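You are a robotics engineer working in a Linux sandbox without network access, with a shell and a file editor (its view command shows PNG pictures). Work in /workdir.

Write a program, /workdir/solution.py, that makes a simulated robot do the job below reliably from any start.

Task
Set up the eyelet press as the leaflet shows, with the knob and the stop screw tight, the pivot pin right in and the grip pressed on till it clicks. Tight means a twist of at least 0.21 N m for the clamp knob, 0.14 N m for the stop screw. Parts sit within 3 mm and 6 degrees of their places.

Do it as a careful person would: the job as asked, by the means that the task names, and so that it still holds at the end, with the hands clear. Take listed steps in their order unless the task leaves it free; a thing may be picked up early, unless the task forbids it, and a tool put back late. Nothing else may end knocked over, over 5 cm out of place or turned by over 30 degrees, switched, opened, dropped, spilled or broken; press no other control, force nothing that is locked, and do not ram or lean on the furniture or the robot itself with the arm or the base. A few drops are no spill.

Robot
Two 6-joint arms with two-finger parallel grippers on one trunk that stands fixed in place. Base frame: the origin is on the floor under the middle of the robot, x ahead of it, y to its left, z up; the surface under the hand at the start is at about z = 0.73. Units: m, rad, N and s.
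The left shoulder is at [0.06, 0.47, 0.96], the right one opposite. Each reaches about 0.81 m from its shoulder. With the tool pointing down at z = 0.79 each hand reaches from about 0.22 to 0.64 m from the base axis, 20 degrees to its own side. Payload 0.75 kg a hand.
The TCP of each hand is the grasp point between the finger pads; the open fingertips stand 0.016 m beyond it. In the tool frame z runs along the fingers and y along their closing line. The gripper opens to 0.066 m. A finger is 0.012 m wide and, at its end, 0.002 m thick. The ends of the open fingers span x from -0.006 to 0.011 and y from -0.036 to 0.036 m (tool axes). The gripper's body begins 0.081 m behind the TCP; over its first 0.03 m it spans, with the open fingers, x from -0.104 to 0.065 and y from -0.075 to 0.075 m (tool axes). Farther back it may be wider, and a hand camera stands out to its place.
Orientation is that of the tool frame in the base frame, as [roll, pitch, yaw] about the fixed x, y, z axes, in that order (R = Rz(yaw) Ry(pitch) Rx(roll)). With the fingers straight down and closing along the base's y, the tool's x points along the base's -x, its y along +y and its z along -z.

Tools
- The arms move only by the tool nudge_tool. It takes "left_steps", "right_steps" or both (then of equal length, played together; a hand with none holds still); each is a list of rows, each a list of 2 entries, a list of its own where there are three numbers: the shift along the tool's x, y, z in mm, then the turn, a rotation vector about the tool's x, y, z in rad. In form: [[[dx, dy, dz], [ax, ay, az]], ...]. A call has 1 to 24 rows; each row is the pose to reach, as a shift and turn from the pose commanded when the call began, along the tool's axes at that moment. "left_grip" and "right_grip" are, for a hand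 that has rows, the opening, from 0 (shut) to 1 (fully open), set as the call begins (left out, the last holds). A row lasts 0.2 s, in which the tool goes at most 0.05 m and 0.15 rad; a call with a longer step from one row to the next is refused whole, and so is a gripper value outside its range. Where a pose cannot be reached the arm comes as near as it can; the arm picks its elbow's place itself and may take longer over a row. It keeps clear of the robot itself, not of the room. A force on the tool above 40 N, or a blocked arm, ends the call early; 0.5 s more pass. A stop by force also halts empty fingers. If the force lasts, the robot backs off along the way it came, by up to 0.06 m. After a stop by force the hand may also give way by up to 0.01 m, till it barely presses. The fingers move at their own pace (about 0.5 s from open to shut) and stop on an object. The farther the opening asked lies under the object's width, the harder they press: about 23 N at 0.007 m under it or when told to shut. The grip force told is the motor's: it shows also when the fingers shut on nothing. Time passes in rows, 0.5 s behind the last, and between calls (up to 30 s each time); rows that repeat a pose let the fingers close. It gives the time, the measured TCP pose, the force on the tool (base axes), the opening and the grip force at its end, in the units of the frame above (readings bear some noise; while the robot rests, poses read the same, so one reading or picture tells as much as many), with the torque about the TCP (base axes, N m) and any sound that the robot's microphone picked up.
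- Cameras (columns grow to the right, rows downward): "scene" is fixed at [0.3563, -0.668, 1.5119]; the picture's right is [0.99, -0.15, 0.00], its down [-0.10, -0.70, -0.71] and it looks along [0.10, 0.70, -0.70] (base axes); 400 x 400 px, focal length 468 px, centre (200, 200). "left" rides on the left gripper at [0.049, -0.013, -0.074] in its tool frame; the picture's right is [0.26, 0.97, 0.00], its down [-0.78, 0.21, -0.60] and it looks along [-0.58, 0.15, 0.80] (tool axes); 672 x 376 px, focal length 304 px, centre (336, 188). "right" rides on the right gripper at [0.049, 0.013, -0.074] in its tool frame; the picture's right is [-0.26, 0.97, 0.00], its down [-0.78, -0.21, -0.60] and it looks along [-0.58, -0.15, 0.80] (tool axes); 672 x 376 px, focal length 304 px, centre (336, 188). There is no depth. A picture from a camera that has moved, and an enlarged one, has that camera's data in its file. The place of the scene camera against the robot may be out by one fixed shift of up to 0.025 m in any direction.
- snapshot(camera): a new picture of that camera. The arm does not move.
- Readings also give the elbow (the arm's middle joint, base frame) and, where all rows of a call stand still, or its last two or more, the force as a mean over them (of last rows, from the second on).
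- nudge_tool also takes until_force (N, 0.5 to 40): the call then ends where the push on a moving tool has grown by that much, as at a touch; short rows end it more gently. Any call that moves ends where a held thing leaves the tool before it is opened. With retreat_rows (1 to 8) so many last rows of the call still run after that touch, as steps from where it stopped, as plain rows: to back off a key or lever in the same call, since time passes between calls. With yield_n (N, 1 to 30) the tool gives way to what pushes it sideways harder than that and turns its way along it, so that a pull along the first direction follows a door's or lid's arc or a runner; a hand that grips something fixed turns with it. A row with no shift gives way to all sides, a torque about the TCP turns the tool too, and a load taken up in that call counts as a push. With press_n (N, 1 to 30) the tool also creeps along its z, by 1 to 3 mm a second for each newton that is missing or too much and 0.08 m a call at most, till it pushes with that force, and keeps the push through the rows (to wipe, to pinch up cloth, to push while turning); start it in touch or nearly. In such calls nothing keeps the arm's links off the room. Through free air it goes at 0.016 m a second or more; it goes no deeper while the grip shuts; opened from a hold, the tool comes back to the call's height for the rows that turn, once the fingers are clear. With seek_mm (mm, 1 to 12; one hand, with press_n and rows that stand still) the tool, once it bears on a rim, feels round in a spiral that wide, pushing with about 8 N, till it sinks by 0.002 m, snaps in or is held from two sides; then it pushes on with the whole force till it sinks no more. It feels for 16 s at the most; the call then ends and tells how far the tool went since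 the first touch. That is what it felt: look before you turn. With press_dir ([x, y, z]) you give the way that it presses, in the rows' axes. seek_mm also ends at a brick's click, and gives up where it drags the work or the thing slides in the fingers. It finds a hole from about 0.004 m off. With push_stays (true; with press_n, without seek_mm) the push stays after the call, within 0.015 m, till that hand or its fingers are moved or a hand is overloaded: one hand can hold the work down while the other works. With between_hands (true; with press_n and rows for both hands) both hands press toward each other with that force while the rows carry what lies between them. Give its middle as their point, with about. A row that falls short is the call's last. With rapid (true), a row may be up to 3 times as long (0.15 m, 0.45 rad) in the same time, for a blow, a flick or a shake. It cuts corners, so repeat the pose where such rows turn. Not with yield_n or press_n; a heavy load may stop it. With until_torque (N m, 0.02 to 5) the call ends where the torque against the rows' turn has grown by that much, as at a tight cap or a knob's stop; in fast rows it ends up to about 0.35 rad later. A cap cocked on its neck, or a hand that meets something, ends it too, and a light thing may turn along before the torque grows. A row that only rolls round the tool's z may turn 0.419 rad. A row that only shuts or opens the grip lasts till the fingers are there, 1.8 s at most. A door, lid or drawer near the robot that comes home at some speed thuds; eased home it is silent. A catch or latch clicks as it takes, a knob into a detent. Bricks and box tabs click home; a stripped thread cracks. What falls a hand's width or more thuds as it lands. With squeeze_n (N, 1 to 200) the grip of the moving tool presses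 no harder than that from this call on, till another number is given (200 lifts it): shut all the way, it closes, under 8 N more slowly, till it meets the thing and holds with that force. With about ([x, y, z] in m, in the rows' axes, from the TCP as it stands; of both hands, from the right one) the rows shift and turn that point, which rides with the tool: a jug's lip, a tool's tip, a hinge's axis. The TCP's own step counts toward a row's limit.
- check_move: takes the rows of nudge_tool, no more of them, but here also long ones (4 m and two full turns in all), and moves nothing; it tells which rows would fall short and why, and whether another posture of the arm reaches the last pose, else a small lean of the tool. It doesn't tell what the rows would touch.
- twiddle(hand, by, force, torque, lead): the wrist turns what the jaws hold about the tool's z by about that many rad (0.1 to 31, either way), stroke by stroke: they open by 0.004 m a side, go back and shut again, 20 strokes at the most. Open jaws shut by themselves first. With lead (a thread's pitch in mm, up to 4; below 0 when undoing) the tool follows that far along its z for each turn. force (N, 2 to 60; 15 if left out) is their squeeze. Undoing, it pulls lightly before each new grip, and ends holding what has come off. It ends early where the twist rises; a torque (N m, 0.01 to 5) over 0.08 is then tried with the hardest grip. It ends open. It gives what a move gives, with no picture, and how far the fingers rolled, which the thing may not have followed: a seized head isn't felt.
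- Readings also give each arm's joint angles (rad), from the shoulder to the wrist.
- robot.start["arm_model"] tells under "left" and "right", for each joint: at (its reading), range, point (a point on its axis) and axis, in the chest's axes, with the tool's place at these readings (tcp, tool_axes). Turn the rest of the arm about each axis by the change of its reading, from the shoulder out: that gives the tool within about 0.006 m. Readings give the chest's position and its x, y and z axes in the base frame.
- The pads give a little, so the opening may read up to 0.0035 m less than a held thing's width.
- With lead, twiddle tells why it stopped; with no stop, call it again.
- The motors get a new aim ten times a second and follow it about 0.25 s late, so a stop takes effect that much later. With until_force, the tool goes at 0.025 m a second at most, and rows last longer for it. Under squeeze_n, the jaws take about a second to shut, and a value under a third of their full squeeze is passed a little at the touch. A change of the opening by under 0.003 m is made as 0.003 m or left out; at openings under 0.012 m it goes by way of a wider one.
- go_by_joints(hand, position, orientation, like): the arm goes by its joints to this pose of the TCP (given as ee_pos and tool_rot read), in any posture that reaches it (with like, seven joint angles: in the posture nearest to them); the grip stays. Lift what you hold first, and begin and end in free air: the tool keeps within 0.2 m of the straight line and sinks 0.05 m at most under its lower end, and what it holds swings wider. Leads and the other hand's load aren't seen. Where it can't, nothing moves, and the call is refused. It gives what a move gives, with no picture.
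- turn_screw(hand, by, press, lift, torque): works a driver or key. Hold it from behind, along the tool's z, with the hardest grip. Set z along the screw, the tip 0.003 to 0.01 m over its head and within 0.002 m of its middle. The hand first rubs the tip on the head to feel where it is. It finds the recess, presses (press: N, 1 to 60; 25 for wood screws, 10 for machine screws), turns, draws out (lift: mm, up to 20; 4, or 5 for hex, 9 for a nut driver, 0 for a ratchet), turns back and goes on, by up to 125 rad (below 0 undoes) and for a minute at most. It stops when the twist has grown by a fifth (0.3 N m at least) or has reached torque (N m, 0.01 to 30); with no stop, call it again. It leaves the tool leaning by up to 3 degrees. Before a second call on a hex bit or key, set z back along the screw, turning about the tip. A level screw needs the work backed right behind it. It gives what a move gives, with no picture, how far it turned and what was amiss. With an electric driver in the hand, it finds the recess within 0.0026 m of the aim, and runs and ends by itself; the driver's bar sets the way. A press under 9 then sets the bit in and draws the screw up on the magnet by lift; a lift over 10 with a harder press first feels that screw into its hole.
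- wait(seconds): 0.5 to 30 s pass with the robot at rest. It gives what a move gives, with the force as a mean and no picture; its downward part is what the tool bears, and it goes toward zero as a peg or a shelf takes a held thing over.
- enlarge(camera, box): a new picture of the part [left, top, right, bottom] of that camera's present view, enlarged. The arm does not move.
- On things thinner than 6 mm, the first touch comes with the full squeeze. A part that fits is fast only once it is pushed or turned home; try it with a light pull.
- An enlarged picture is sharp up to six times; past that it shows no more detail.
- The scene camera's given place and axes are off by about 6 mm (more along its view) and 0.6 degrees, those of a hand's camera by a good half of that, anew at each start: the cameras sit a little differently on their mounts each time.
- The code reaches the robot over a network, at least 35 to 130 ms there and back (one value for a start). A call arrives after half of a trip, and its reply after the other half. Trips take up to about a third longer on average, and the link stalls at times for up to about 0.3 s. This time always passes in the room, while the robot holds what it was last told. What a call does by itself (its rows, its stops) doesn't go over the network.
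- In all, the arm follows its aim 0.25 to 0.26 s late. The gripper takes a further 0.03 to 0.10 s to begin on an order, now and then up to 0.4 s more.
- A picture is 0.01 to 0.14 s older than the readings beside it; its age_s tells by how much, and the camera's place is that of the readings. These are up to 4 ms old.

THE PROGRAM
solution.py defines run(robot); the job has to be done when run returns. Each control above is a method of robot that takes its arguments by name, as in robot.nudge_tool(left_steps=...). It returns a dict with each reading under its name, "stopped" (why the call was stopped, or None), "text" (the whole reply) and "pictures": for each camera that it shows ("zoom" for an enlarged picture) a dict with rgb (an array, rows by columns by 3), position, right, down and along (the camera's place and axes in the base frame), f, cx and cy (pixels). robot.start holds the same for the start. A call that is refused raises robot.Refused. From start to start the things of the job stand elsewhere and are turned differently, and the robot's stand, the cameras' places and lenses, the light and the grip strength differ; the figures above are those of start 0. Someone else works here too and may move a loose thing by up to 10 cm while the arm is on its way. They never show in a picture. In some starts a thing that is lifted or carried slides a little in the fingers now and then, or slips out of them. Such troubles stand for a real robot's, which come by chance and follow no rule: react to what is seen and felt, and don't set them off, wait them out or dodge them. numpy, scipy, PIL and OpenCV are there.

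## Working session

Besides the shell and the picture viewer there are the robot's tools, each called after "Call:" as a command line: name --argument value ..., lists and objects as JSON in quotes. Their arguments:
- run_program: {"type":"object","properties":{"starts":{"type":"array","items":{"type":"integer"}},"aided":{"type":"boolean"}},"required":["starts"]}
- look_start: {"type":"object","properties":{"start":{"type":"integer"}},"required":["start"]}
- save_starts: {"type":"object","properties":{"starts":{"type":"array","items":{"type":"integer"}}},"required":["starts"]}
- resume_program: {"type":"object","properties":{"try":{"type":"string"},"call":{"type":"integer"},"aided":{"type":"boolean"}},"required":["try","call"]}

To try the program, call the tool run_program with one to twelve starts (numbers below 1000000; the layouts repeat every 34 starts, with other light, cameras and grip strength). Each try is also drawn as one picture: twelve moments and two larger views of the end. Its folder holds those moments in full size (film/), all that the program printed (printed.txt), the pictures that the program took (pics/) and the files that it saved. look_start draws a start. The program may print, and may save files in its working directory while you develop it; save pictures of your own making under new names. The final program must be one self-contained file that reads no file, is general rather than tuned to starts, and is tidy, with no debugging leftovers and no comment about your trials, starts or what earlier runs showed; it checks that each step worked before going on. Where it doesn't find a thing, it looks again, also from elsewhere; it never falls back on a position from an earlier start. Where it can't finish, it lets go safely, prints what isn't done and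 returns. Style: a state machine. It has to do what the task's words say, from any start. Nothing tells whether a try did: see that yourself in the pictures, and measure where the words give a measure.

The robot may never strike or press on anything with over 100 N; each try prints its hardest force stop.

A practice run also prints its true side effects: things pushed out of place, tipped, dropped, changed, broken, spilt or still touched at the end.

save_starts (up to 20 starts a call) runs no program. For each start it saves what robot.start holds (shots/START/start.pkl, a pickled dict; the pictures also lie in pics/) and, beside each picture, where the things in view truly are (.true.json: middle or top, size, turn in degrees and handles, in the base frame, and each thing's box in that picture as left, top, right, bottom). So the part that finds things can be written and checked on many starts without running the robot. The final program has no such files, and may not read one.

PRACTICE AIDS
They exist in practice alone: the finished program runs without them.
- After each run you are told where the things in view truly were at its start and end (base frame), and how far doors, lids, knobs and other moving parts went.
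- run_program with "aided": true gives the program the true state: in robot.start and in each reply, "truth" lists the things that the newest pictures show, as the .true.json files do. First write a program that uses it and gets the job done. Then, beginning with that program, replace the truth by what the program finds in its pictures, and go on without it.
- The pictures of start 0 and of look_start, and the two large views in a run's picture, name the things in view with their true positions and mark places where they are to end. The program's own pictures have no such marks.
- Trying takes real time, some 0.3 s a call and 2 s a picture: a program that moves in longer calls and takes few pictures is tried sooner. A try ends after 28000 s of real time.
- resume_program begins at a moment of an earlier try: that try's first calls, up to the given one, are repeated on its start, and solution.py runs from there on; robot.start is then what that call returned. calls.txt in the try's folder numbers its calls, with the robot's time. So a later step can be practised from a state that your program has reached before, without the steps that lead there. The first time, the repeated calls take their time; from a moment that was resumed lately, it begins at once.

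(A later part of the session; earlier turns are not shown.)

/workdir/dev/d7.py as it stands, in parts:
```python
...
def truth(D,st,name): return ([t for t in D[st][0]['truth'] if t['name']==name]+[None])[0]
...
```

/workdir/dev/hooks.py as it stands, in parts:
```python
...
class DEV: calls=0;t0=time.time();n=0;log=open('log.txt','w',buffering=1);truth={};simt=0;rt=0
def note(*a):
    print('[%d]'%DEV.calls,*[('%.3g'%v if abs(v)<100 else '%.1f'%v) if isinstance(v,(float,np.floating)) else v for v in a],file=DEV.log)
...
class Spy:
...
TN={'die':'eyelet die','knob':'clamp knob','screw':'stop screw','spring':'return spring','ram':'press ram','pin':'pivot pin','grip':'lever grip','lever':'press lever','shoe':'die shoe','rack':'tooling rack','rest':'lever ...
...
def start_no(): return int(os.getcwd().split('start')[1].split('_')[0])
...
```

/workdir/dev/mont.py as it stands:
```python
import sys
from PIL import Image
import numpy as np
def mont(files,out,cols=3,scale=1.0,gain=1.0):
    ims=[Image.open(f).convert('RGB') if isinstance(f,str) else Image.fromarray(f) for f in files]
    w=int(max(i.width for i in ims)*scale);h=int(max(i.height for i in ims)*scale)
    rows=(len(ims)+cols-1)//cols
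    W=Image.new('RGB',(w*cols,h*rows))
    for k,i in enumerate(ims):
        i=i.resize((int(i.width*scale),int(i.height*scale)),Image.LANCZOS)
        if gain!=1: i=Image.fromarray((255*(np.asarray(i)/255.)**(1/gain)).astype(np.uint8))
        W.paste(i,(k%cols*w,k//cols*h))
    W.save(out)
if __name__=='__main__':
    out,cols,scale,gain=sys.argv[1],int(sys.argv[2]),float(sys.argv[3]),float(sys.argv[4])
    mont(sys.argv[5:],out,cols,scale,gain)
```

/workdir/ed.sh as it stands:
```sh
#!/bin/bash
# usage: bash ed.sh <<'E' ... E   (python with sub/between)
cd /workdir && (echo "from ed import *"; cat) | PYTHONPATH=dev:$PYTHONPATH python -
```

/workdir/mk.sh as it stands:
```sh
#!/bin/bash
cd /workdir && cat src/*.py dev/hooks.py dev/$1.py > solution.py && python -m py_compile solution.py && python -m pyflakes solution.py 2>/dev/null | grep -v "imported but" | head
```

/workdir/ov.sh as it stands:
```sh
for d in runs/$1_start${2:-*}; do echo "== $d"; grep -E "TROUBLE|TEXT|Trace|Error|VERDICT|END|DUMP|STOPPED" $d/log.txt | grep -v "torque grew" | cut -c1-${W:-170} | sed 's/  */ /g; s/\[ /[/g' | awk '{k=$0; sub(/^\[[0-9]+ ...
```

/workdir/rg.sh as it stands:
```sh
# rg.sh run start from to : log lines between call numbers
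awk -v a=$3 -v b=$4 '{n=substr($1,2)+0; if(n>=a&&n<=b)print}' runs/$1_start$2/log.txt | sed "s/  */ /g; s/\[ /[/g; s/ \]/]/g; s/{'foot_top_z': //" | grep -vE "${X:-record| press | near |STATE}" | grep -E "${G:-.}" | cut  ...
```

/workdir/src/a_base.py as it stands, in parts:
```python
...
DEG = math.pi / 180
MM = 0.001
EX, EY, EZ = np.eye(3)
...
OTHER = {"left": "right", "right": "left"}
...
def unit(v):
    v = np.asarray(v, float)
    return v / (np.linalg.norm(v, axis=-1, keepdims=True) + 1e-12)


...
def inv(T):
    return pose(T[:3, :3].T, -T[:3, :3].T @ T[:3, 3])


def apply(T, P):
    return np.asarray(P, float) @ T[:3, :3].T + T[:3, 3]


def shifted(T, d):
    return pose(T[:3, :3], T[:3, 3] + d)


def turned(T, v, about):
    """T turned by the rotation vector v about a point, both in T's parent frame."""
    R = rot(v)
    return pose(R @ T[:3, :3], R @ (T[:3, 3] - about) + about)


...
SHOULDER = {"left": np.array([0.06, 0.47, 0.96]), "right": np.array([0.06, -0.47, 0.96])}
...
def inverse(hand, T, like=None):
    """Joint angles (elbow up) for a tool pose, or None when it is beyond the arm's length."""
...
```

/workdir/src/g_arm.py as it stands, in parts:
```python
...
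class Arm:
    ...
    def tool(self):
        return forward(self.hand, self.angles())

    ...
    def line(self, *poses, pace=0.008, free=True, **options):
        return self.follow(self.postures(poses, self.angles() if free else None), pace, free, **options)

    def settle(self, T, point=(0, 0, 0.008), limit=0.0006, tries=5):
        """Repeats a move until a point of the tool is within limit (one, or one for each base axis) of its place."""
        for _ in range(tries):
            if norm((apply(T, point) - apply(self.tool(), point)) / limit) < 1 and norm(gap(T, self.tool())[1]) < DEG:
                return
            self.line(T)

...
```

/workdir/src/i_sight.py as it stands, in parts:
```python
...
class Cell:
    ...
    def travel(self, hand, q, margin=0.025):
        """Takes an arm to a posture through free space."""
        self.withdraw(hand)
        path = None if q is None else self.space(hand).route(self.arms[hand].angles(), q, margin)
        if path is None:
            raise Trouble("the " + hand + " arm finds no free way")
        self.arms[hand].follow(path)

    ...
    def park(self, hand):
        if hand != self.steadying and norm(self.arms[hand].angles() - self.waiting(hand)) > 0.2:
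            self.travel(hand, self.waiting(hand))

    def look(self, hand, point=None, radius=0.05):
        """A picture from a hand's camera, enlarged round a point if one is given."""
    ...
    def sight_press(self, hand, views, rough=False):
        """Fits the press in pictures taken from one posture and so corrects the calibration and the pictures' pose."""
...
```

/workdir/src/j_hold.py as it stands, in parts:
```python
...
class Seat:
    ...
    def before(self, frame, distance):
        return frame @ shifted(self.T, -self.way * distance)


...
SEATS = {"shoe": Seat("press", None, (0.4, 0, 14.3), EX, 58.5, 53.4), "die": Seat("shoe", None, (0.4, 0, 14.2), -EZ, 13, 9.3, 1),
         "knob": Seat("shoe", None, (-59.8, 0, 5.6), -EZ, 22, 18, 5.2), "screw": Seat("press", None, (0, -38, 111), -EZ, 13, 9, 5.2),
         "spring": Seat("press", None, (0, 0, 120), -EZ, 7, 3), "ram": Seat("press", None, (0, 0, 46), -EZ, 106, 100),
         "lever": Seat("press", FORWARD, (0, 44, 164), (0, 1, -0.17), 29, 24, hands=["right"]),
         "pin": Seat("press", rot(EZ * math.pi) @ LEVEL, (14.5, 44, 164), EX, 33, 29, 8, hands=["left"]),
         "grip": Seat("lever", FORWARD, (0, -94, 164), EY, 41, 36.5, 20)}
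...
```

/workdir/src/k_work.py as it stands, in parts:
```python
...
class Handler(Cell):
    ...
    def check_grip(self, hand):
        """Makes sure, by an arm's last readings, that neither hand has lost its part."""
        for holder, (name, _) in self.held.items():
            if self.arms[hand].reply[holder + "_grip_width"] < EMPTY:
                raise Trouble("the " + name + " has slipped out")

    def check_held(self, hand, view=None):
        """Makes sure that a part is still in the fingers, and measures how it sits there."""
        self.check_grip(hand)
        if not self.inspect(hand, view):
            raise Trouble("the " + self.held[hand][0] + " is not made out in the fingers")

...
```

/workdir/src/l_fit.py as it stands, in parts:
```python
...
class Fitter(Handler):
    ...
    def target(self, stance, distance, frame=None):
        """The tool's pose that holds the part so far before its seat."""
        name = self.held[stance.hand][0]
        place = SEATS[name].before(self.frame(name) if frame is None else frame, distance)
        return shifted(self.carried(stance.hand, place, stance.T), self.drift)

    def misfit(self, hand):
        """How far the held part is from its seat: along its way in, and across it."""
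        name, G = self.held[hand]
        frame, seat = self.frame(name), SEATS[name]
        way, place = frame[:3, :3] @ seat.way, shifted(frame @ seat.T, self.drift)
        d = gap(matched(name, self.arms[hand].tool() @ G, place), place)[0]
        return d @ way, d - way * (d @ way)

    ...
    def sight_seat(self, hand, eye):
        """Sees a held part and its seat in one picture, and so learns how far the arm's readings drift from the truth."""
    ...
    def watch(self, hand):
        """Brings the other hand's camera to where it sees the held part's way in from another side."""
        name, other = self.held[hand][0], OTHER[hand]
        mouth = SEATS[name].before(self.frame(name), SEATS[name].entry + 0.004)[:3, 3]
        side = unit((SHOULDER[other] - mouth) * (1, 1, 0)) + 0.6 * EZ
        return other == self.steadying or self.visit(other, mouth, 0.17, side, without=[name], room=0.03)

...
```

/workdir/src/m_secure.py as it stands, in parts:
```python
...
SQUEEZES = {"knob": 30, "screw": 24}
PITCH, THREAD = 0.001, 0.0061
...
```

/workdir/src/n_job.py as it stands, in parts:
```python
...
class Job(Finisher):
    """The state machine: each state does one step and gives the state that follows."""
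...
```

Call:
run_program --starts '[17,9,2,13]' --aided true

```text
start 17: the program ran to its end; ended at 810 s after 291 calls; force stops 0; side effects: none; picture: runs/031_start17/film.png
truly, at the start (base frame, m): die shoe middle [0.242, 0.116, 0.735], turned 52.0 degrees; eyelet die middle [0.419, 0.479, 0.742], turned -79.0 degrees; return spring middle [0.24, 0.051, 0.743], turned -115.0 degrees; press ram middle [0.329, 0.451, 0.797], turned -72.0 degrees; press lever middle [0.452, -0.078, 0.762], turned 134.0 degrees; pivot pin middle [0.39, -0.009, 0.755], turned -101.0 degrees; clamp knob middle [0.426, 0.317, 0.744], turned 51.0 degrees; stop screw middle [0.291, 0.256, 0.741], turned 36.0 degrees; lever grip middle [0.374, -0.113, 0.759], turned -101.0 degrees; lever rest middle [0.411, -0.075, 0.742], turned -101.0 degrees; tooling rack middle [0.279, 0.405, 0.752], turned -72.0 degrees; eyelet press leaflet middle [0.663, 0.163, 0.863], turned -87.0 degrees
truly, at the end (base frame, m): die shoe middle [0.242, 0.116, 0.735], turned 52.0 degrees; eyelet die middle [0.419, 0.479, 0.742], turned -79.0 degrees; return spring middle [0.24, 0.051, 0.743], turned -115.0 degrees; press ram middle [0.329, 0.451, 0.797], turned -72.0 degrees; press lever middle [0.452, -0.078, 0.762], turned 134.0 degrees; pivot pin middle [0.39, -0.009, 0.755], turned -101.0 degrees; clamp knob middle [0.426, 0.317, 0.744], turned 51.0 degrees; stop screw middle [0.388, 0.077, 0.858], turned -135.0 degrees; lever grip middle [0.374, -0.113, 0.759], turned -101.0 degrees; lever rest middle [0.411, -0.075, 0.742], turned -101.0 degrees; eyelet press leaflet middle [0.663, 0.163, 0.863], turned -87.0 degrees; tooling rack middle [0.279, 0.405, 0.752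], turned -72.0 degrees; board cover middle [0.453, -0.463, 0.743], turned 12.0 degrees

start 9: the program ran to its end; ended at 323 s after 127 calls; force stops 0; side effects: none; picture: runs/031_start9/film.png
truly, at the start (base frame, m): die shoe middle [0.238, 0.01, 0.735], turned 156.0 degrees; eyelet die middle [0.466, 0.291, 0.742], turned -6.0 degrees; return spring middle [0.336, -0.07, 0.757], turned -78.0 degrees; press ram middle [0.345, 0.283, 0.797], turned -76.0 degrees; press lever middle [0.431, -0.247, 0.762], turned 149.0 degrees; pivot pin middle [0.353, -0.197, 0.755], turned -86.0 degrees; clamp knob middle [0.356, 0.179, 0.744], turned -144.0 degrees; stop screw middle [0.333, 0.086, 0.741], turned -108.0 degrees; lever grip middle [0.364, -0.301, 0.759], turned -86.0 degrees; lever rest middle [0.391, -0.254, 0.742], turned -86.0 degrees; tooling rack middle [0.291, 0.241, 0.752], turned -76.0 degrees
truly, at the end (base frame, m): die shoe middle [0.238, 0.01, 0.735], turned 156.0 degrees; eyelet die middle [0.466, 0.291, 0.742], turned -6.0 degrees; return spring middle [0.336, -0.07, 0.757], turned -78.0 degrees; press ram middle [0.345, 0.283, 0.797], turned -76.0 degrees; press lever middle [0.431, -0.247, 0.762], turned 149.0 degrees; pivot pin middle [0.353, -0.197, 0.755], turned -86.0 degrees; clamp knob middle [0.356, 0.179, 0.744], turned -144.0 degrees; stop screw middle [0.557, -0.084, 0.738], turned -152.0 degrees; lever grip middle [0.364, -0.301, 0.759], turned -86.0 degrees; rewind button middle [0.32, 0.481, 0.747], turned -89.0 degrees; spring drum middle [0.377, 0.536, 0.746], turned -89.0 degrees; small parts board middle [0.349, 0.507, 0.741], turned -89.0 degrees; brake ring middle [0.378, 0.483, 0.751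], turned -89.0 degrees; board cover middle [0.357, -0.643, 0.743], turned 1.0 degrees; lower tape shell middle [0.281, 0.779, 0.74], turned -109.0 degrees; sewing tape leaflet middle [0.599, 0.683, 0.863], turned -89.0 degrees
Not fitted, or not confirmed: screw, spring, ram, lever, pin, grip

start 2: the program ran to its end; ended at 754 s after 374 calls; force stops 0; side effects: none; picture: runs/031_start2/film.png
truly, at the start (base frame, m): die shoe middle [0.395, 0.303, 0.735], turned 63.0 degrees; eyelet die middle [0.383, -0.019, 0.742], turned -58.0 degrees; return spring middle [0.363, 0.175, 0.743], turned -22.0 degrees; press ram middle [0.552, 0.246, 0.797], turned -79.0 degrees; press lever middle [0.532, -0.195, 0.762], turned 171.0 degrees; pivot pin middle [0.441, -0.177, 0.755], turned -64.0 degrees; clamp knob middle [0.624, 0.227, 0.744], turned 103.0 degrees; stop screw middle [0.509, 0.218, 0.753], turned -23.0 degrees; lever grip middle [0.49, -0.27, 0.759], turned -65.0 degrees; tooling rack middle [0.496, 0.207, 0.752], turned -79.0 degrees; lever rest middle [0.497, -0.216, 0.742], turned -64.0 degrees; rewind button middle [0.425, 0.488, 0.747], turned -79.0 degrees
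truly, at the end (base frame, m): die shoe middle [0.545, -0.044, 0.749], turned -79.0 degrees; eyelet die middle [0.663, -0.005, 0.741], turned 144.0 degrees; return spring middle [0.363, 0.175, 0.743], turned -22.0 degrees; press ram middle [0.552, 0.246, 0.797], turned -79.0 degrees; press lever middle [0.532, -0.195, 0.762], turned 171.0 degrees; pivot pin middle [0.441, -0.177, 0.755], turned -64.0 degrees; clamp knob middle [0.624, 0.227, 0.744], turned 103.0 degrees; stop screw middle [0.509, 0.218, 0.753], turned -23.0 degrees; lever grip middle [0.49, -0.27, 0.759], turned -65.0 degrees; rewind button middle [0.425, 0.488, 0.747], turned -79.0 degrees; spring drum middle [0.472, 0.552, 0.746], turned -79.0 degrees; small parts board middle [0.45, 0.519, 0.741], turned -79.0 degrees; brake ring middle [0.482, 0.5, 0.751], turned -79.0 degrees; lower tape shell middle [0.337, 0.775, 0.74], turned -99.0 degrees
Not fitted, or not confirmed: die, knob, screw, spring, ram, lever, pin, grip

start 13: the program ran to its end; ended at 1549 s after 863 calls; force stops 0; side effects: none; picture: runs/031_start13/film.png
truly, at the start (base frame, m): die shoe middle [0.375, 0.177, 0.735], turned 56.0 degrees; eyelet die middle [0.334, 0.284, 0.742], turned -132.0 degrees; return spring middle [0.296, 0.148, 0.743], turned -63.0 degrees; press ram middle [0.486, 0.452, 0.797], turned -93.0 degrees; press lever middle [0.474, -0.103, 0.762], turned 150.0 degrees; pivot pin middle [0.396, -0.053, 0.755], turned -85.0 degrees; clamp knob middle [0.476, 0.268, 0.744], turned 6.0 degrees; stop screw middle [0.442, 0.31, 0.741], turned 103.0 degrees; lever grip middle [0.409, -0.158, 0.759], turned -85.0 degrees; lever rest middle [0.435, -0.11, 0.742], turned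 -85.0 degrees; tooling rack middle [0.423, 0.428, 0.752], turned -93.0 degrees; eyelet press leaflet middle [0.68, 0.094, 0.863], turned -90.0 degrees
truly, at the end (base frame, m): die shoe middle [0.459, 0.111, 0.749], turned -84.0 degrees; eyelet die middle [0.492, 0.114, 0.756], turned 166.0 degrees; press ram middle [0.486, 0.452, 0.797], turned -93.0 degrees; press lever middle [0.474, -0.103, 0.762], turned 150.0 degrees; pivot pin middle [0.396, -0.053, 0.755], turned -85.0 degrees; clamp knob middle [0.476, 0.268, 0.744], turned 6.0 degrees; stop screw middle [0.442, 0.31, 0.741], turned 103.0 degrees; lever grip middle [0.409, -0.158, 0.759], turned -85.0 degrees; brake ring middle [0.438, 0.657, 0.751], turned -84.0 degrees; small parts board middle [0.407, 0.679, 0.741], turned -84.0 degrees; spring drum middle [0.432, 0.709, 0.746], turned -84.0 degrees; tooling rack middle [0.423, 0.428, 0.752], turned -93.0 degrees; board cover middle [0.507, -0.467, 0.743], turned 6.0 degrees
Not fitted, or not confirmed: die, knob, screw, spring, ram, lever, pin, grip
```

```bash
cd /workdir; bash ov.sh 031; for s in 17 2 13; do grep EXP runs/031_start$s/log.txt | sed "s/  */ /g; s/\[ /[/g; s/ \]/]/g; s/EXP //"; done
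```

```text
== runs/031_start13
[72] DUMP sur real 76 robot 60
[155] STOPPED nudge_tool stopped in row 9 (left hand): the held thing left the tool; the commanded pose is now the measured one
[157] TROUBLE the die has slipped out 
[246] TROUBLE the die was not found 
   (x5)
[863] END t 1525.6 {'shoe': 0.5, 'die': 16.25}
== runs/031_start17
[288] STOPPED twiddle the twist at the wrist rose to the torque asked for
[288] TEXT ['fingers rolled: 0.0', 'strokes: 2', 'stopped: the twist at the wrist rose to the torque asked for']
[290] STOPPED twiddle the twist at the wrist rose to the torque asked for
[290] TEXT ['fingers rolled: 0.087', 'strokes: 2', 'stopped: the twist at the wrist rose to the torque asked for']
[291] END t 809.4 {'screw': 0.25}
== runs/031_start2
[97] DUMP sur real 105 robot 79
[186] STOPPED nudge_tool stopped in row 7 (right hand): the held thing left the tool; the commanded pose is now the measured one
[187] TROUBLE the right arm was stopped: stopped in row 7 (right hand): the held thing left the tool; the commanded pose is now the measured one 
[341] TROUBLE the die has slipped out 
[360] TROUBLE the die is not in its seat 
[372] TROUBLE there is no way to handle the die 
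   (x11)
[374] END t 681.6 {'shoe': 0.5, 'die': 14.75}
== runs/031_start9
[101] TEXT ['heard: thud']
[117] TROUBLE the screw is not in its seat 
[125] TROUBLE there is no way to handle the screw 
   (x13)
[127] END t 274.5 {'screw': 14.25}
[103] lean 0 19
[177] start yaw -117.0
[183] sq 12 9.6 dz 0 tq 0 tripped False M 0.02 0.17 w 21.2 yaw -118.0
[189] sq 16 15.5 dz 0 tq 0 tripped False M 0.05 0.19 w 20.6 yaw -123.0
[195] sq 20 19 dz 0 tq 0 tripped False M -0.04 0.26 w 20.6 yaw -127.0
[202] sq 23 21.1 dz 0 tq 0.1 tripped True M -0.06 -0.01 w 20.6 yaw -129.0
[209] sq 23 21 dz 0 tq 0.14 tripped True M 0.02 -0.04 w 20.6 yaw -132.0
[216] sq 23 21 dz 0 tq 0.17 tripped True M -0.08 -0.01 w 20.6 yaw -132.0
[223] sq 23 21.2 dz 0 tq 0.2 tripped True M 0.01 -0.03 w 20.6 yaw -132.0
[229] sq 23 20.2 dz 0 tq 0 tripped False M 0 0.23 w 20.6 yaw -132.0
[235] sq 23 19.6 dz -7 tq 0 tripped False M -0.02 0.23 w 18.6 yaw -135.0
[242] sq 23 20 dz -7 tq 0.2 tripped True M -0.02 -0.03 w 19.2 yaw -134.0
[248] sq 23 22 dz -15 tq 0 tripped False M -0.07 0.37 w 18.4 yaw -135.0
[254] sq 28 26.7 dz 0 tq 0 tripped False M 0.04 0.24 w 20.6 yaw -135.0
[260] sq 200 32.8 dz 0 tq 0 tripped False M -0.04 0.2 w 20.4 yaw -135.0
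[267] sq 200 33.1 dz 0 tq 0.2 tripped True M -0.04 0 w 20.4 yaw -135.0
[274] sq 200 32.9 dz 0 tq 0.25 tripped True M 0.01 0.02 w 20.4 yaw -135.0
[280] sq 200 33.3 dz -7 tq 0 tripped False M -0.07 0.14 w 18.6 yaw -135.0
[286] sq 200 32.8 dz -15 tq 0 tripped False M -0.01 0.42 w 18.6 yaw -135.0
[289] twiddle the twist at the wrist rose to the torque asked for yaw -134.0
[291] twiddle the twist at the wrist rose to the torque asked for yaw -135.0
[181] 0 aim [0. 0. 0.] hover 12.8 [0.37 0.16 0.] touch 10 [1.82 0.22 0.] -> [-0.54 -4.8 31.71] 31 shoe [-29.77 -3.18 18.71]
[256] 0.6 aim [-0.07 -0.6 0.] hover 12.4 [-0.19 -1.19 -0.] touch 10.5 [1.23 -0.43 -0.] -> [5.84 -3.9 35.69] 0 shoe [-38.88 -3.34 18.69]
[266] 0.6 aim [0.49 0.35 0.] hover 13.4 [-0.13 -0.16 -0.] touch 10.5 [0.95 0.81 0.] -> [5.05 -2.72 35.69] 0 shoe [-38.88 -3.34 18.69]
[278] 1 aim [-0.97 0.22 0.] hover 13.2 [-0.74 0.13 0.] touch 10.4 [-0.57 0.47 0.] -> [4.07 -2.53 35.69] 0 shoe [-38.88 -3.34 18.69]
[291] 1 aim [0.48 -0.88 0.] hover 13.5 [1.38 -0.82 -0.] touch 10.5 [1.24 -0.47 -0.] -> [5.84 -3.9 35.69] 0 shoe [-38.88 -3.34 18.69]
[301] 1 aim [0.33 0.94 0.] hover 12.9 [0.03 0.3 0.] touch 10.4 [1.03 1.88 0.] -> [5.24 -1.74 35.69] 0 shoe [-38.88 -3.34 18.69]
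[314] 1.4 aim [-1.29 -0.53 0.] hover 12.7 [-2.07 -1.01 -0.] touch 10.3 [-1. -0.03 -0.] -> [2.89 -3.32 35.69] 0 shoe [-38.88 -3.34 18.69]
[327] 1.4 aim [1.26 -0.61 0.] hover 12.8 [1.19 -0.8 -0.] touch 10.2 [1.71 0.35 0.] -> [6.03 -2.91 35.69] 0 shoe [-38.88 -3.34 18.69]
[339] 1.4 aim [-0.39 1.35 0.] hover 12.9 [0.06 2.08 0.] touch 9.92 [-0.03 2.65 0.] -> [4.26 -1.55 35.69] 0 shoe [-38.88 -3.34 18.69]
[152] 0 aim [0. 0. 0.] hover 13 [-0. 0.32 0.] touch 7.83 [-0.24 0.44 0.] -> [-3.26 3.42 25.84] 0 shoe [-36.4 3.55 18.84]
```

```bash
cd /workdir
X="record| press | try |stroke" bash rg.sh 031 9 78 126 | uniq | head -50;  X="record| press | try |stroke" bash rg.sh 031 13 150 162
```

```text
[80] STATE choosing screw
[80] STATE fetching screw
[80] PLAN screw l c1.8+1.6 t30 | l c0.9+1.6 t60
[86] at part [-0.01 -0.29 0.26]
[87] gripped screw 20.7 29.5
[89] inspect screw 0.711 212 [-0.65 0.24 0.54] [0.41 -2.2 0.72] 20.7
[89] STATE choosing screw
[89] STATE fetching screw
[89] PLAN screw l c1.1+0.0 t62
[89] STATE inserting screw
[94] inspect screw 0.737 214 [0.14 0.06 -0.27] [-0.03 -0.14 -0.07] 20.7
[96] inspect screw 0.73 212 [-0. -0.01 -0.02] [0.01 0. 0.03] 20.7
[96] near left screw 0.663 221 [0.23 -0.09 -0.24] [0.31 0.2 0.52]
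[96] drift [-0.19 0.08 -0.12] off [0.2 -0.52 0.]
[97] step 4.5 0 6.61 [-1.34 -2.38 0.]
[98] step 3.2 0 6.65 [-0.42 -2.19 0.]
[98] STATE releasing screw
[100] MOVED screw by [2.07 4.97 -1.] tilt 3 20 since 99
[101] MOVED screw by [167.17 10.65 -128.] tilt 20 70 since 100
[101] TEXT ['heard: thud']
[101] STATE checking screw
[105] seated screw 0.243 336 [-0.11 -0.13 2.87] [0.99 -0.7 0.] 0
[111] seated screw 0.144 344 [0.24 -0.41 1.73] [1.1 1.41 -0.] 0
[117] seated screw 0.189 336 [-0.11 -0.08 2.98] [1.1 -0.54 0.] 0
[117] TROUBLE the screw is not in its seat 
[117] STATE recovering screw
[117] STATE choosing screw
[117] STATE searching screw
[125] STATE choosing screw
[125] STATE fetching screw
[125] PLAN screw 
[125] TROUBLE there is no way to handle the screw 
[125] STATE recovering screw
[125] STATE choosing screw
[125] STATE fetching screw
[125] PLAN screw 
[125] TROUBLE there is no way to handle the screw 
[125] STATE recovering screw
[125] STATE choosing screw
[125] STATE fetching screw
[125] PLAN screw 
[125] TROUBLE there is no way to handle the screw 
[125] STATE recovering screw
[125] STATE choosing screw
[125] STATE fetching screw
[125] PLAN screw 
[125] TROUBLE there is no way to handle the screw 
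[125] STATE recovering screw
[125] STATE choosing screw
[125] STATE fetching screw
[152] EXP 0 aim [0. 0. 0.] hover 13 [-0. 0.32 0.] touch 7.83 [-0.24 0.44 0.] -> [-3.26 3.42 25.84] 0 shoe [-36.4 3.55 18.84]
[155] STOPPED nudge_tool stopped in row 9 (left hand): the held thing left the tool; the commanded pose is now the measured one
[157] TROUBLE the die has slipped out 
[157] STATE recovering die
[160] STATE choosing die
[160] STATE searching die
```

```bash
cd /workdir && bash ed.sh <<'E'
sub('j_','-EZ, 13, 9.3, 1)','-EZ, 13.3, 9.8, 1)')
sub('m_','SQUEEZES = {"knob": 30, "screw": 24}\n','')
sub('m_','22 if height > PITCH else SQUEEZES[name]','22 if height > PITCH else 30')
E
cat > dev/t11.py <<'E'
class Done(BaseException): pass
class DieJob(Job):
    trial=0
    def setup(self,stance):
        hand,arm,name=stance.hand,self.arms[stance.hand],self.held[stance.hand][0]
        seat=SEATS[name];R=self.calibration.press[:3,:3]
        self.drift,self.drift_doubt=np.zeros(3),np.eye(3)*.001**2
        self.park(OTHER[hand]);self.travel(hand,inverse(hand,shifted(stance.T,stance.place.exits[-1])))
        self.sight_press(hand,[self.look(hand)]);self.check_held(hand);arm.line(self.target(stance,seat.entry))
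        self.way_out[hand]=(stance.T,stance.place.exits[0],stance.opening)
        r=unit((stance.T[:3,3]-SHOULDER[hand])*(1,1,0))
        return hand,arm,seat,np.c_[r,np.cross(EZ,r)]
    def insert(self,stance):
        if self.part!='die': return Job.insert(self,stance)
        hand,arm,seat,R=self.setup(stance);w=self.watch(hand)
        while self.trial<21:
            b=[0,-.9,-1.6][self.trial%3];self.trial+=1
            self.sight_seat(hand,hand)
            if w and self.trial%3==0: self.sight_seat(hand,OTHER[hand])
            off=R[:,0]*b*MM
            arm.settle(shifted(self.target(stance,seat.entry),off),self.held[hand][1][:3,3],.0009,3)
            h=self.misfit(hand)
            arm.line(shifted(self.target(stance,seat.rim-.0045),off),free=False,pace=.004);self.check_grip(hand)
            a=self.misfit(hand);c=None
            if a[0]>seat.rim-.0017:
                arm.line(shifted(self.target(stance,seat.rim-.0045),off),free=False,pace=.004,push=-4*EZ);c=self.misfit(hand)
            note('EXP',b,'hover',-h[1]@R/MM,'touch',a[0]/MM,-a[1]@R/MM,*(['push',c[0]/MM,-c[1]@R/MM] if c else []),'drift',self.drift@R/MM,'shoe',apply(inv(self.calibration.press),DEV.truth[TN['shoe']]['centre'])[0]/MM)
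            arm.line(shifted(arm.tool(),EZ*(seat.entry-self.misfit(hand)[0])),free=False,pace=.006);self.check_grip(hand)
        raise Done
class ScrewJob(DieJob):
    def choosing(self):
        self.checked|={'shoe','die','knob'}
        return Job.choosing(self)
    def insert(self,stance):
        hand,arm,seat,R=self.setup(stance)
        for tw in (0,0,0,0,0,0,5,5,10,10,20,20,35,35):
            self.sight_seat(hand,hand)
            arm.settle(self.target(stance,seat.entry),self.held[hand][1][:3,3],.0009,3);h=self.misfit(hand)
            arm.line(self.target(stance,.0045),free=False,pace=.004);a=self.misfit(hand)
            self.check_held(hand);b=self.misfit(hand);tilt=DEV.truth[TN['screw']]['tilt']
            T=self.target(stance,.0055);c=seat.before(self.calibration.press,0)[:3,3]+self.drift
            if tw: arm.line(*[turned(T,-EZ*tw*DEG*s,c) for s in(.25,.5,.75,1)],free=False,push=-EZ);T=turned(T,-EZ*tw*DEG,c)
            d=self.misfit(hand)
            arm.line(shifted(T,EZ*.004),free=False,pace=.004);self.check_held(hand);e=self.misfit(hand)
            note('EXP',tw,'hover',-h[1]@R/MM,'touch',a[0]/MM,-a[1]@R/MM,'seen',b[0]/MM,-b[1]@R/MM,tilt,'tw',d[0]/MM,-d[1]@R/MM,'lift',e[0]/MM)
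            if e[0]<.0078:
                arm.line(*[turned(T,EZ*(tw+12)*DEG*s,c) for s in(.25,.5,.75,1)],free=False,push=2*EZ)
                arm.line(self.target(stance,.0095),free=False,pace=.004);self.check_held(hand);note('EXP undone',self.misfit(hand)[0]/MM)
                if self.misfit(hand)[0]<.0078: break
            arm.line(self.target(stance,seat.entry),free=False,pace=.004)
        raise Done
def run(robot):
    robot=Spy(robot);c=DEV.cell=(ScrewJob if start_no()%34 in(13,9) else DieJob)(robot)
    try: c.run()
    except Done: pass
    except Exception: note(traceback.format_exc());print('CRASH')
    note('END t',c.arms['left'].reply['time_s'],dict(c.troubles))
E
./mk.sh t11
```

```text
(no output)
```

Call:
run_program --starts '[17,9,2,13]' --aided true

```text
start 17: the program ran to its end; ended at 473 s after 252 calls; force stops 0; side effects: ep die is still touched; picture: runs/032_start17/film.png
truly, at the start (base frame, m): die shoe middle [0.242, 0.116, 0.735], turned 52.0 degrees; eyelet die middle [0.419, 0.479, 0.742], turned -79.0 degrees; return spring middle [0.24, 0.051, 0.743], turned -115.0 degrees; press ram middle [0.329, 0.451, 0.797], turned -72.0 degrees; press lever middle [0.452, -0.078, 0.762], turned 134.0 degrees; pivot pin middle [0.39, -0.009, 0.755], turned -101.0 degrees; clamp knob middle [0.426, 0.317, 0.744], turned 51.0 degrees; stop screw middle [0.291, 0.256, 0.741], turned 36.0 degrees; lever grip middle [0.374, -0.113, 0.759], turned -101.0 degrees; lever rest middle [0.411, -0.075, 0.742], turned -101.0 degrees; tooling rack middle [0.279, 0.405, 0.752], turned -72.0 degrees; eyelet press leaflet middle [0.663, 0.163, 0.863], turned -87.0 degrees
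truly, at the end (base frame, m): die shoe middle [0.345, 0.108, 0.749], turned -78.0 degrees; eyelet die middle [0.378, 0.114, 0.769], turned 7.0 degrees; return spring middle [0.24, 0.051, 0.743], turned -115.0 degrees; press ram middle [0.329, 0.451, 0.797], turned -72.0 degrees; press lever middle [0.452, -0.078, 0.762], turned 134.0 degrees; pivot pin middle [0.39, -0.009, 0.755], turned -101.0 degrees; clamp knob middle [0.426, 0.317, 0.744], turned 51.0 degrees; stop screw middle [0.291, 0.256, 0.741], turned 36.0 degrees; lever grip middle [0.374, -0.113, 0.759], turned -101.0 degrees; lever rest middle [0.411, -0.075, 0.742], turned -101.0 degrees; eyelet press leaflet middle [0.663, 0.163, 0.863], turned -87.0 degrees; tooling rack middle [0.279, 0.405, 0.752], turned -72.0 degrees

start 9: the program ran to its end; ended at 466 s after 233 calls; force stops 0; side effects: ep stop is still touched; picture: runs/032_start9/film.png
truly, at the start (base frame, m): die shoe middle [0.238, 0.01, 0.735], turned 156.0 degrees; eyelet die middle [0.466, 0.291, 0.742], turned -6.0 degrees; return spring middle [0.336, -0.07, 0.757], turned -78.0 degrees; press ram middle [0.345, 0.283, 0.797], turned -76.0 degrees; press lever middle [0.431, -0.247, 0.762], turned 149.0 degrees; pivot pin middle [0.353, -0.197, 0.755], turned -86.0 degrees; clamp knob middle [0.356, 0.179, 0.744], turned -144.0 degrees; stop screw middle [0.333, 0.086, 0.741], turned -108.0 degrees; lever grip middle [0.364, -0.301, 0.759], turned -86.0 degrees; lever rest middle [0.391, -0.254, 0.742], turned -86.0 degrees; tooling rack middle [0.291, 0.241, 0.752], turned -76.0 degrees
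truly, at the end (base frame, m): die shoe middle [0.238, 0.01, 0.735], turned 156.0 degrees; return spring middle [0.336, -0.07, 0.757], turned -78.0 degrees; press lever middle [0.431, -0.247, 0.762], turned 149.0 degrees; clamp knob middle [0.356, 0.179, 0.744], turned -144.0 degrees; stop screw middle [0.389, -0.1, 0.864], turned 154.0 degrees; lever grip middle [0.364, -0.301, 0.759], turned -86.0 degrees; lever rest middle [0.391, -0.254, 0.742], turned -86.0 degrees; eyelet press leaflet middle [0.669, 0.016, 0.863], turned -90.0 degrees; board cover middle [0.357, -0.643, 0.743], turned 1.0 degrees; tooling rack middle [0.291, 0.241, 0.752], turned -76.0 degrees

start 2: the program ran to its end; ended at 563 s after 312 calls; force stops 0; side effects: ep die is still touched; picture: runs/032_start2/film.png
truly, at the start (base frame, m): die shoe middle [0.395, 0.303, 0.735], turned 63.0 degrees; eyelet die middle [0.383, -0.019, 0.742], turned -58.0 degrees; return spring middle [0.363, 0.175, 0.743], turned -22.0 degrees; press ram middle [0.552, 0.246, 0.797], turned -79.0 degrees; press lever middle [0.532, -0.195, 0.762], turned 171.0 degrees; pivot pin middle [0.441, -0.177, 0.755], turned -64.0 degrees; clamp knob middle [0.624, 0.227, 0.744], turned 103.0 degrees; stop screw middle [0.509, 0.218, 0.753], turned -23.0 degrees; lever grip middle [0.49, -0.27, 0.759], turned -65.0 degrees; tooling rack middle [0.496, 0.207, 0.752], turned -79.0 degrees; lever rest middle [0.497, -0.216, 0.742], turned -64.0 degrees; rewind button middle [0.425, 0.488, 0.747], turned -79.0 degrees
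truly, at the end (base frame, m): die shoe middle [0.549, -0.043, 0.749], turned -79.0 degrees; eyelet die middle [0.587, -0.036, 0.769], turned -128.0 degrees; return spring middle [0.363, 0.175, 0.743], turned -22.0 degrees; press ram middle [0.552, 0.246, 0.797], turned -79.0 degrees; press lever middle [0.532, -0.195, 0.762], turned 171.0 degrees; pivot pin middle [0.441, -0.177, 0.755], turned -64.0 degrees; clamp knob middle [0.624, 0.227, 0.744], turned 103.0 degrees; stop screw middle [0.509, 0.218, 0.753], turned -23.0 degrees; lever grip middle [0.49, -0.27, 0.759], turned -65.0 degrees; tooling rack middle [0.496, 0.207, 0.752], turned -79.0 degrees; lever rest middle [0.497, -0.216, 0.742], turned -64.0 degrees; eyelet press leaflet middle [0.84, 0.164, 0.863], turned -69.0 degrees; rewind button middle [0.425, 0.488, 0.747], turned -79.0 degrees; small parts board middle [0.45, 0.519, 0.741], turned -79.0 degrees

start 13: the program ran to its end; ended at 212 s after 98 calls; force stops 0; side effects: ep stop is still touched; picture: runs/032_start13/film.png
truly, at the start (base frame, m): die shoe middle [0.375, 0.177, 0.735], turned 56.0 degrees; eyelet die middle [0.334, 0.284, 0.742], turned -132.0 degrees; return spring middle [0.296, 0.148, 0.743], turned -63.0 degrees; press ram middle [0.486, 0.452, 0.797], turned -93.0 degrees; press lever middle [0.474, -0.103, 0.762], turned 150.0 degrees; pivot pin middle [0.396, -0.053, 0.755], turned -85.0 degrees; clamp knob middle [0.476, 0.268, 0.744], turned 6.0 degrees; stop screw middle [0.442, 0.31, 0.741], turned 103.0 degrees; lever grip middle [0.409, -0.158, 0.759], turned -85.0 degrees; lever rest middle [0.435, -0.11, 0.742], turned -85.0 degrees; tooling rack middle [0.423, 0.428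, 0.752], turned -93.0 degrees; eyelet press leaflet middle [0.68, 0.094, 0.863], turned -90.0 degrees
truly, at the end (base frame, m): press ram middle [0.486, 0.452, 0.797], turned -93.0 degrees; stop screw middle [0.496, 0.077, 0.864], turned -173.0 degrees; eyelet press leaflet middle [0.68, 0.094, 0.863], turned -90.0 degrees; tooling rack middle [0.423, 0.428, 0.752], turned -93.0 degrees; board cover middle [0.507, -0.467, 0.743], turned 6.0 degrees
```

```bash
cd /workdir; bash ov.sh 032 | grep -v END; for s in 17 2 9 13; do echo $s; grep EXP runs/032_start$s/log.txt | sed -E "s/([0-9]\.[0-9])[0-9]+/\1/g; s/  */ /g; s/\[ /[/g; s/ \]/]/g; s/^[^ ]* EXP //; s/hover /h/; s/touch /t/; s/push /p/; s/drift /d/; s/shoe /s/"; done
```

```text
== runs/032_start13
== runs/032_start17
== runs/032_start2
[104] TROUBLE the shoe is not where it was 
== runs/032_start9
17
0 h[-0.4 0.1] t4.8 [-0.2 -0.2] d[-0.0 -0.6] s-34.2
-0.9 h[-1.2 0.2] t4.6 [0.1 -0.2] d[-0.0 -0.8] s-34.2
-1.6 h[-1.5 -0.6] t4.0 [-1.1 0.6] d[-0.0 -1.3] s-33.8
0 h[0.7 0.2] t3.9 [-0.6 0.6] d[-0.1 -1.3] s-33.8
-0.9 h[0.1 -0.2] t4.7 [-0.7 0.5] d[0.1 -1.4] s-34
-1.6 h[-2.1 0.3] t4.4 [-1.2 0.1] d[-0.0 -1.5] s-34.7
0 h[-0.2 0.3] t3.6 [-0.0 -0.0] d[-0.2 -1.5] s-34.9
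-0.9 h[-0.9 0.3] t3.8 [-0.3 -0.0] d[-0.2 -1.4] s-34.9
-1.6 h[-1.6 0.1] t5.1 [-1.3 0.0] d[-0.5 -1.6] s-34.6
0 h[-0.5 -0.1] t4.4 [0.1 -0.4] d[-0.6 -1.7] s-34.8
-0.9 h[-0.4 -0.2] t4.2 [-1.1 0.1] d[-0.5 -1.8] s-34.6
-1.6 h[-2.0 -0.3] t4.4 [-0.6 -0.0] d[-0.5 -1.9] s-34.6
0 h[0.2 0.4] t8.7 [0.6 0.2] p1.6 [-0.6 0.3] d[-0.4 -1.9] s-34.8
-0.9 h[-0.6 -0.3] t8.5 [0.2 -0.0] p1.3 [-0.6 -0.9] d[-0.4 -1.8] s-35.8
-1.6 h[-1.5 0.0] t5.2 [-0.0 -0.1] d[-0.9 -2.5] s-35.8
0 h[0.7 -0.3] t9.0 [0.6 0.2] p1.5 [-1.1 0.3] d[-0.7 -2.6] s-35.8
-0.9 h[-1.3 -0.8] t3.4 [-0.5 -0.2] d[-1.1 -2.5] s-35.8
-1.6 h[-1.4 -0.3] t4.2 [-1.0 -0.0] d[-0.9 -2.3] s-35.7
0 h[0.0 0.4] t2.5 [-1.1 0.3] d[-0.9 -2.4] s-35.7
-0.9 h[-0.0 -0.5] t4.6 [-0.2 -0.2] d[-0.8 -2.3] s-34.8
-1.6 h[-1.1 0.2] t5 [-1.1 -0.2] d[-1.1 -2.3] s-35.5
2
0 h[0.5 0.6] t10.4 [1.8 0.0] p10.2 [3.1 -0.1] d[-0.1 -0.9] s-29.8
-0.9 h[-0.9 0.3] t4.8 [-1.2 1.2] d[-0.2 -0.9] s-29.8
-1.6 h[-1.4 0.2] t8.8 [-0.7 0.0] p0.0 [-2.8 0.7] d[-1.5 -0.2] s-32
0 h[1.4 -0.1] t9.8 [1.4 0.4] p9.8 [1.7 0.2] d[-1.7 -0.2] s-31
-0.9 h[-0.3 0.0] t8.9 [0.1 0.3] p0.4 [-2.1 0.1] d[-1.8 -0.1] s-32
-1.6 h[-1.1 0.5] t9.8 [-1.2 -0.9] p9.8 [-0.9 -1.0] d[-2.7 0.2] s-30.8
0 h[-0.6 -0.1] t5.9 [-0.3 -0.1] d[-2.5 0.3] s-30.8
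-0.9 h[-0.3 -0.1] t9.8 [0.6 -0.1] p0.7 [-1.7 0.2] d[-2.5 0.1] s-31.9
-1.6 h[-1.7 -0.1] t6.4 [-1.0 0.0] d[-2.9 0.3] s-31.9
0 h[-0.1 -0.0] t9.9 [2.5 0.3] p9.6 [3.6 -0.2] d[-3.0 0.2] s-32.9
-0.9 h[-0.2 1.0] t9.2 [0.8 1.0] p0.4 [-1.6 0.4] d[-3.0 0.3] s-32.9
-1.6 h[-1.7 -0.2] t8.8 [0.7 0.2] p0.2 [-1.5 0.2] d[-3.5 0.6] s-32.9
0 h[-0.1 -0.5] t9.6 [2.4 0.8] p9.5 [2.9 0.6] d[-3.2 0.8] s-31.9
-0.9 h[-1.1 0.0] t5.5 [-0.5 0.3] d[-3.1 0.8] s-31.9
-1.6 h[-2.0 2.1] t9.8 [-0.3 2.7] p9.6 [0.1 2.5] d[-3.2 0.8] s-31.7
0 h[0.5 0.2] t9.5 [1.6 0.0] p0.5 [-1.0 -0.1] d[-3.0 0.7] s-31.9
-0.9 h[-1.5 -0.2] t6.0 [-0.1 0.3] d[-3.0 0.5] s-31.7
-1.6 h[-1.2 0.1] t9.1 [-0.5 0.7] p0.2 [-2.6 0.5] d[-3.1 0.6] s-33.8
0 h[0.2 0.4] t9.8 [1.6 0.1] p9.6 [2.1 0.0] d[-3.2 0.4] s-33.8
-0.9 h[-0.1 0.1] t10.2 [0.6 -0.3] p10 [1.4 -0.2] d[-3.4 0.3] s-33.8
-1.6 h[-1.6 -0.4] t10.1 [-0.4 -0.1] p9.9 [0.2 -0.0] d[-1.7 -0.5] s-33.8
9
0 h[-0.8 0.0] t6.2 [-0.2 -0.4] seen 6.7 [-0.7 -0.6] 3 tw 6.7 [-0.7 -0.6] lift 8.9
0 h[-0.1 -0.8] t7.0 [1.2 -1.3] seen 7.6 [0.8 -1.1] 3 tw 7.6 [0.8 -1.1] lift 8.8
0 h[0.1 0.3] t6.7 [1.5 -1.7] seen 7.1 [1.4 -1.7] 3 tw 7.1 [1.4 -1.7] lift 10.2
0 h[0.3 -0.6] t6.1 [-0.0 -0.7] seen 6.7 [-0.6 -0.9] 2 tw 6.7 [-0.6 -0.9] lift 8.4
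0 h[-0.1 0.0] t7.1 [1.2 -1.9] seen 7.5 [0.5 -2.3] 3 tw 7.5 [0.5 -2.3] lift 8.8
0 h[0.4 -0.6] t6.7 [1.3 -0.7] seen 6.7 [1.3 -1.0] 3 tw 6.7 [1.3 -1.0] lift 9.8
5 h[-0.1 0.1] t5.9 [-0.6 0.3] seen 6.2 [-0.6 0.5] 3 tw 4.2 [-0.4 -0.5] lift 9.6
5 h[0.5 0.1] t5.5 [0.3 -0.5] seen 6.6 [-1.1 -1.4] 3 tw 4.7 [-1.0 -0.7] lift 8.0
10 h[-0.0 0.0] t8.5 [1.6 -0.2] seen 8.7 [1.6 0.1] 3 tw 3.6 [-1.1 -0.7] lift 9.1
10 h[0.4 0.2] t8.9 [1.1 0.4] seen 9.0 [1.2 0.6] 3 tw 3.9 [0.2 0.2] lift 4.1
undone 10.5
20 h[1.0 -1.8] t9.4 [1.9 -0.5] seen 9.6 [1.7 0.] 3 tw 3.1 [-0.6 -0.3] lift 4.6
undone 8.7
20 h[-0.3 -0.0] t5.7 [-0.2 -0.3] seen 6.3 [0.3 0.5] 4 tw 4.2 [0.3 0.0] lift 4.9
undone 4.7
13
0 h[-0.0 0.6] t6.1 [0.1 0.2] seen 6.2 [-0.7 -1.0] 0 tw 6.2 [-0.7 -1.0] lift 6.3
undone 6.2
```

```bash
cd /workdir
rm -f pics/m*.png; d=runs/032_start9/dbg; ls $d | awk -F_ '$1>=92 && $1<=104' | tr '\n' ' '; python dev/mont.py pics/m1.png 2 1 1 $(ls $d/*near_screw* | head -1) $(ls $d/*near_press* | head -1) $(ls $d/*held_screw* | sed -n 8p) $(ls $d/*held_screw* | tail -1)
```

```text
0094_049_survey.jpg 0095_050_die_try.jpg 0096_051_knob_try.jpg 0099_052_die_conf.jpg 0101_053_knob_conf.jpg 0103_054_sharp_screw.jpg 
```

View /workdir/pics/m1.png

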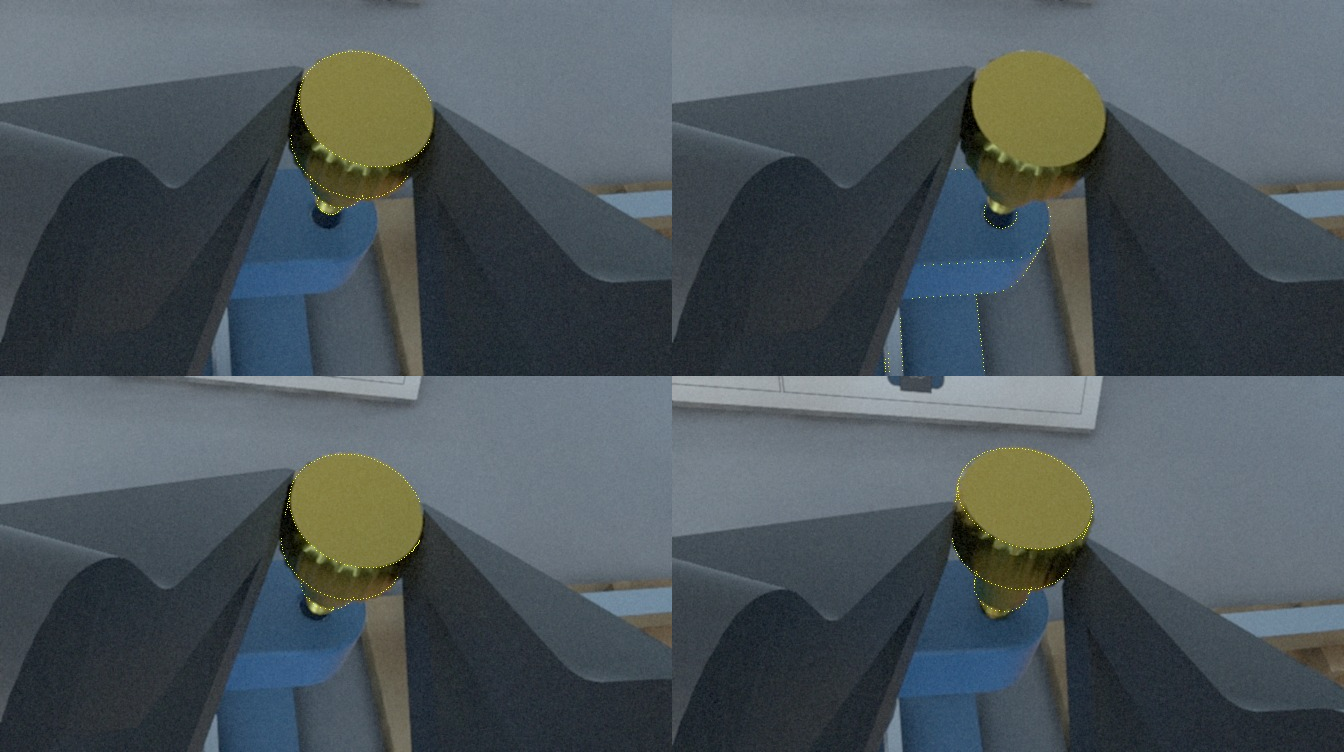

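```bash
cd /workdir && rm -f pics/m*.png; python - <<'E'
import cv2,glob,numpy as np
d='runs/032_start9/'
f=sorted(glob.glob(d+'dbg/*near_screw*'))[0];g=sorted(glob.glob(d+'dbg/*held_screw*'))[-1];print(f,g)
n=int(f.split('/')[-1][:4]);print([p for p in sorted(glob.glob(d+'pics/*'))][-3:])
a=cv2.imread(f)[130:250,270:420];b=cv2.imread(g)[150:270,260:410]
cv2.imwrite('pics/m1.png',cv2.resize(np.hstack([a,b]),None,fx=4,fy=4,interpolation=cv2.INTER_CUBIC))
E
G="inspect|near|drift" X=zzz bash rg.sh 032 9 105 128
```

```text
runs/032_start9/dbg/0121_060_near_screw.jpg runs/032_start9/dbg/0233_120_held_screw.jpg
['runs/032_start9/pics/263_zoom.png', 'runs/032_start9/pics/271_zoom.json', 'runs/032_start9/pics/271_zoom.png']
[114] inspect screw 0.715 212 [-1.17 0.12 0.81] [0.53 -2.41 0.9] 20.7
[119] inspect screw 0.741 212 [0.05 0.04 -0.18] [-0.04 -0.11 -0.08] 20.7
[121] inspect screw 0.729 213 [0.01 -0.04 -0.01] [0.07 0.02 0.14] 20.7
[121] near left press 0.548 66 [-0.35 -0.2 -0.15] [0.41 0.29 0.95]
[121] near left screw 0.667 215 [0.17 -0.1 -0.2] [0.31 0.2 0.51]
[121] drift [-0.45 -0.12 -0.06] off [0.63 0.23 0.]
[126] inspect screw 0.719 197 [0.14 -0.03 -0.61] [0.02 -0.55 0.02] 20.7
[128] inspect screw 0.727 195 [-0.11 0.06 0.36] [-0.09 0.25 -0.16] 20.7
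```

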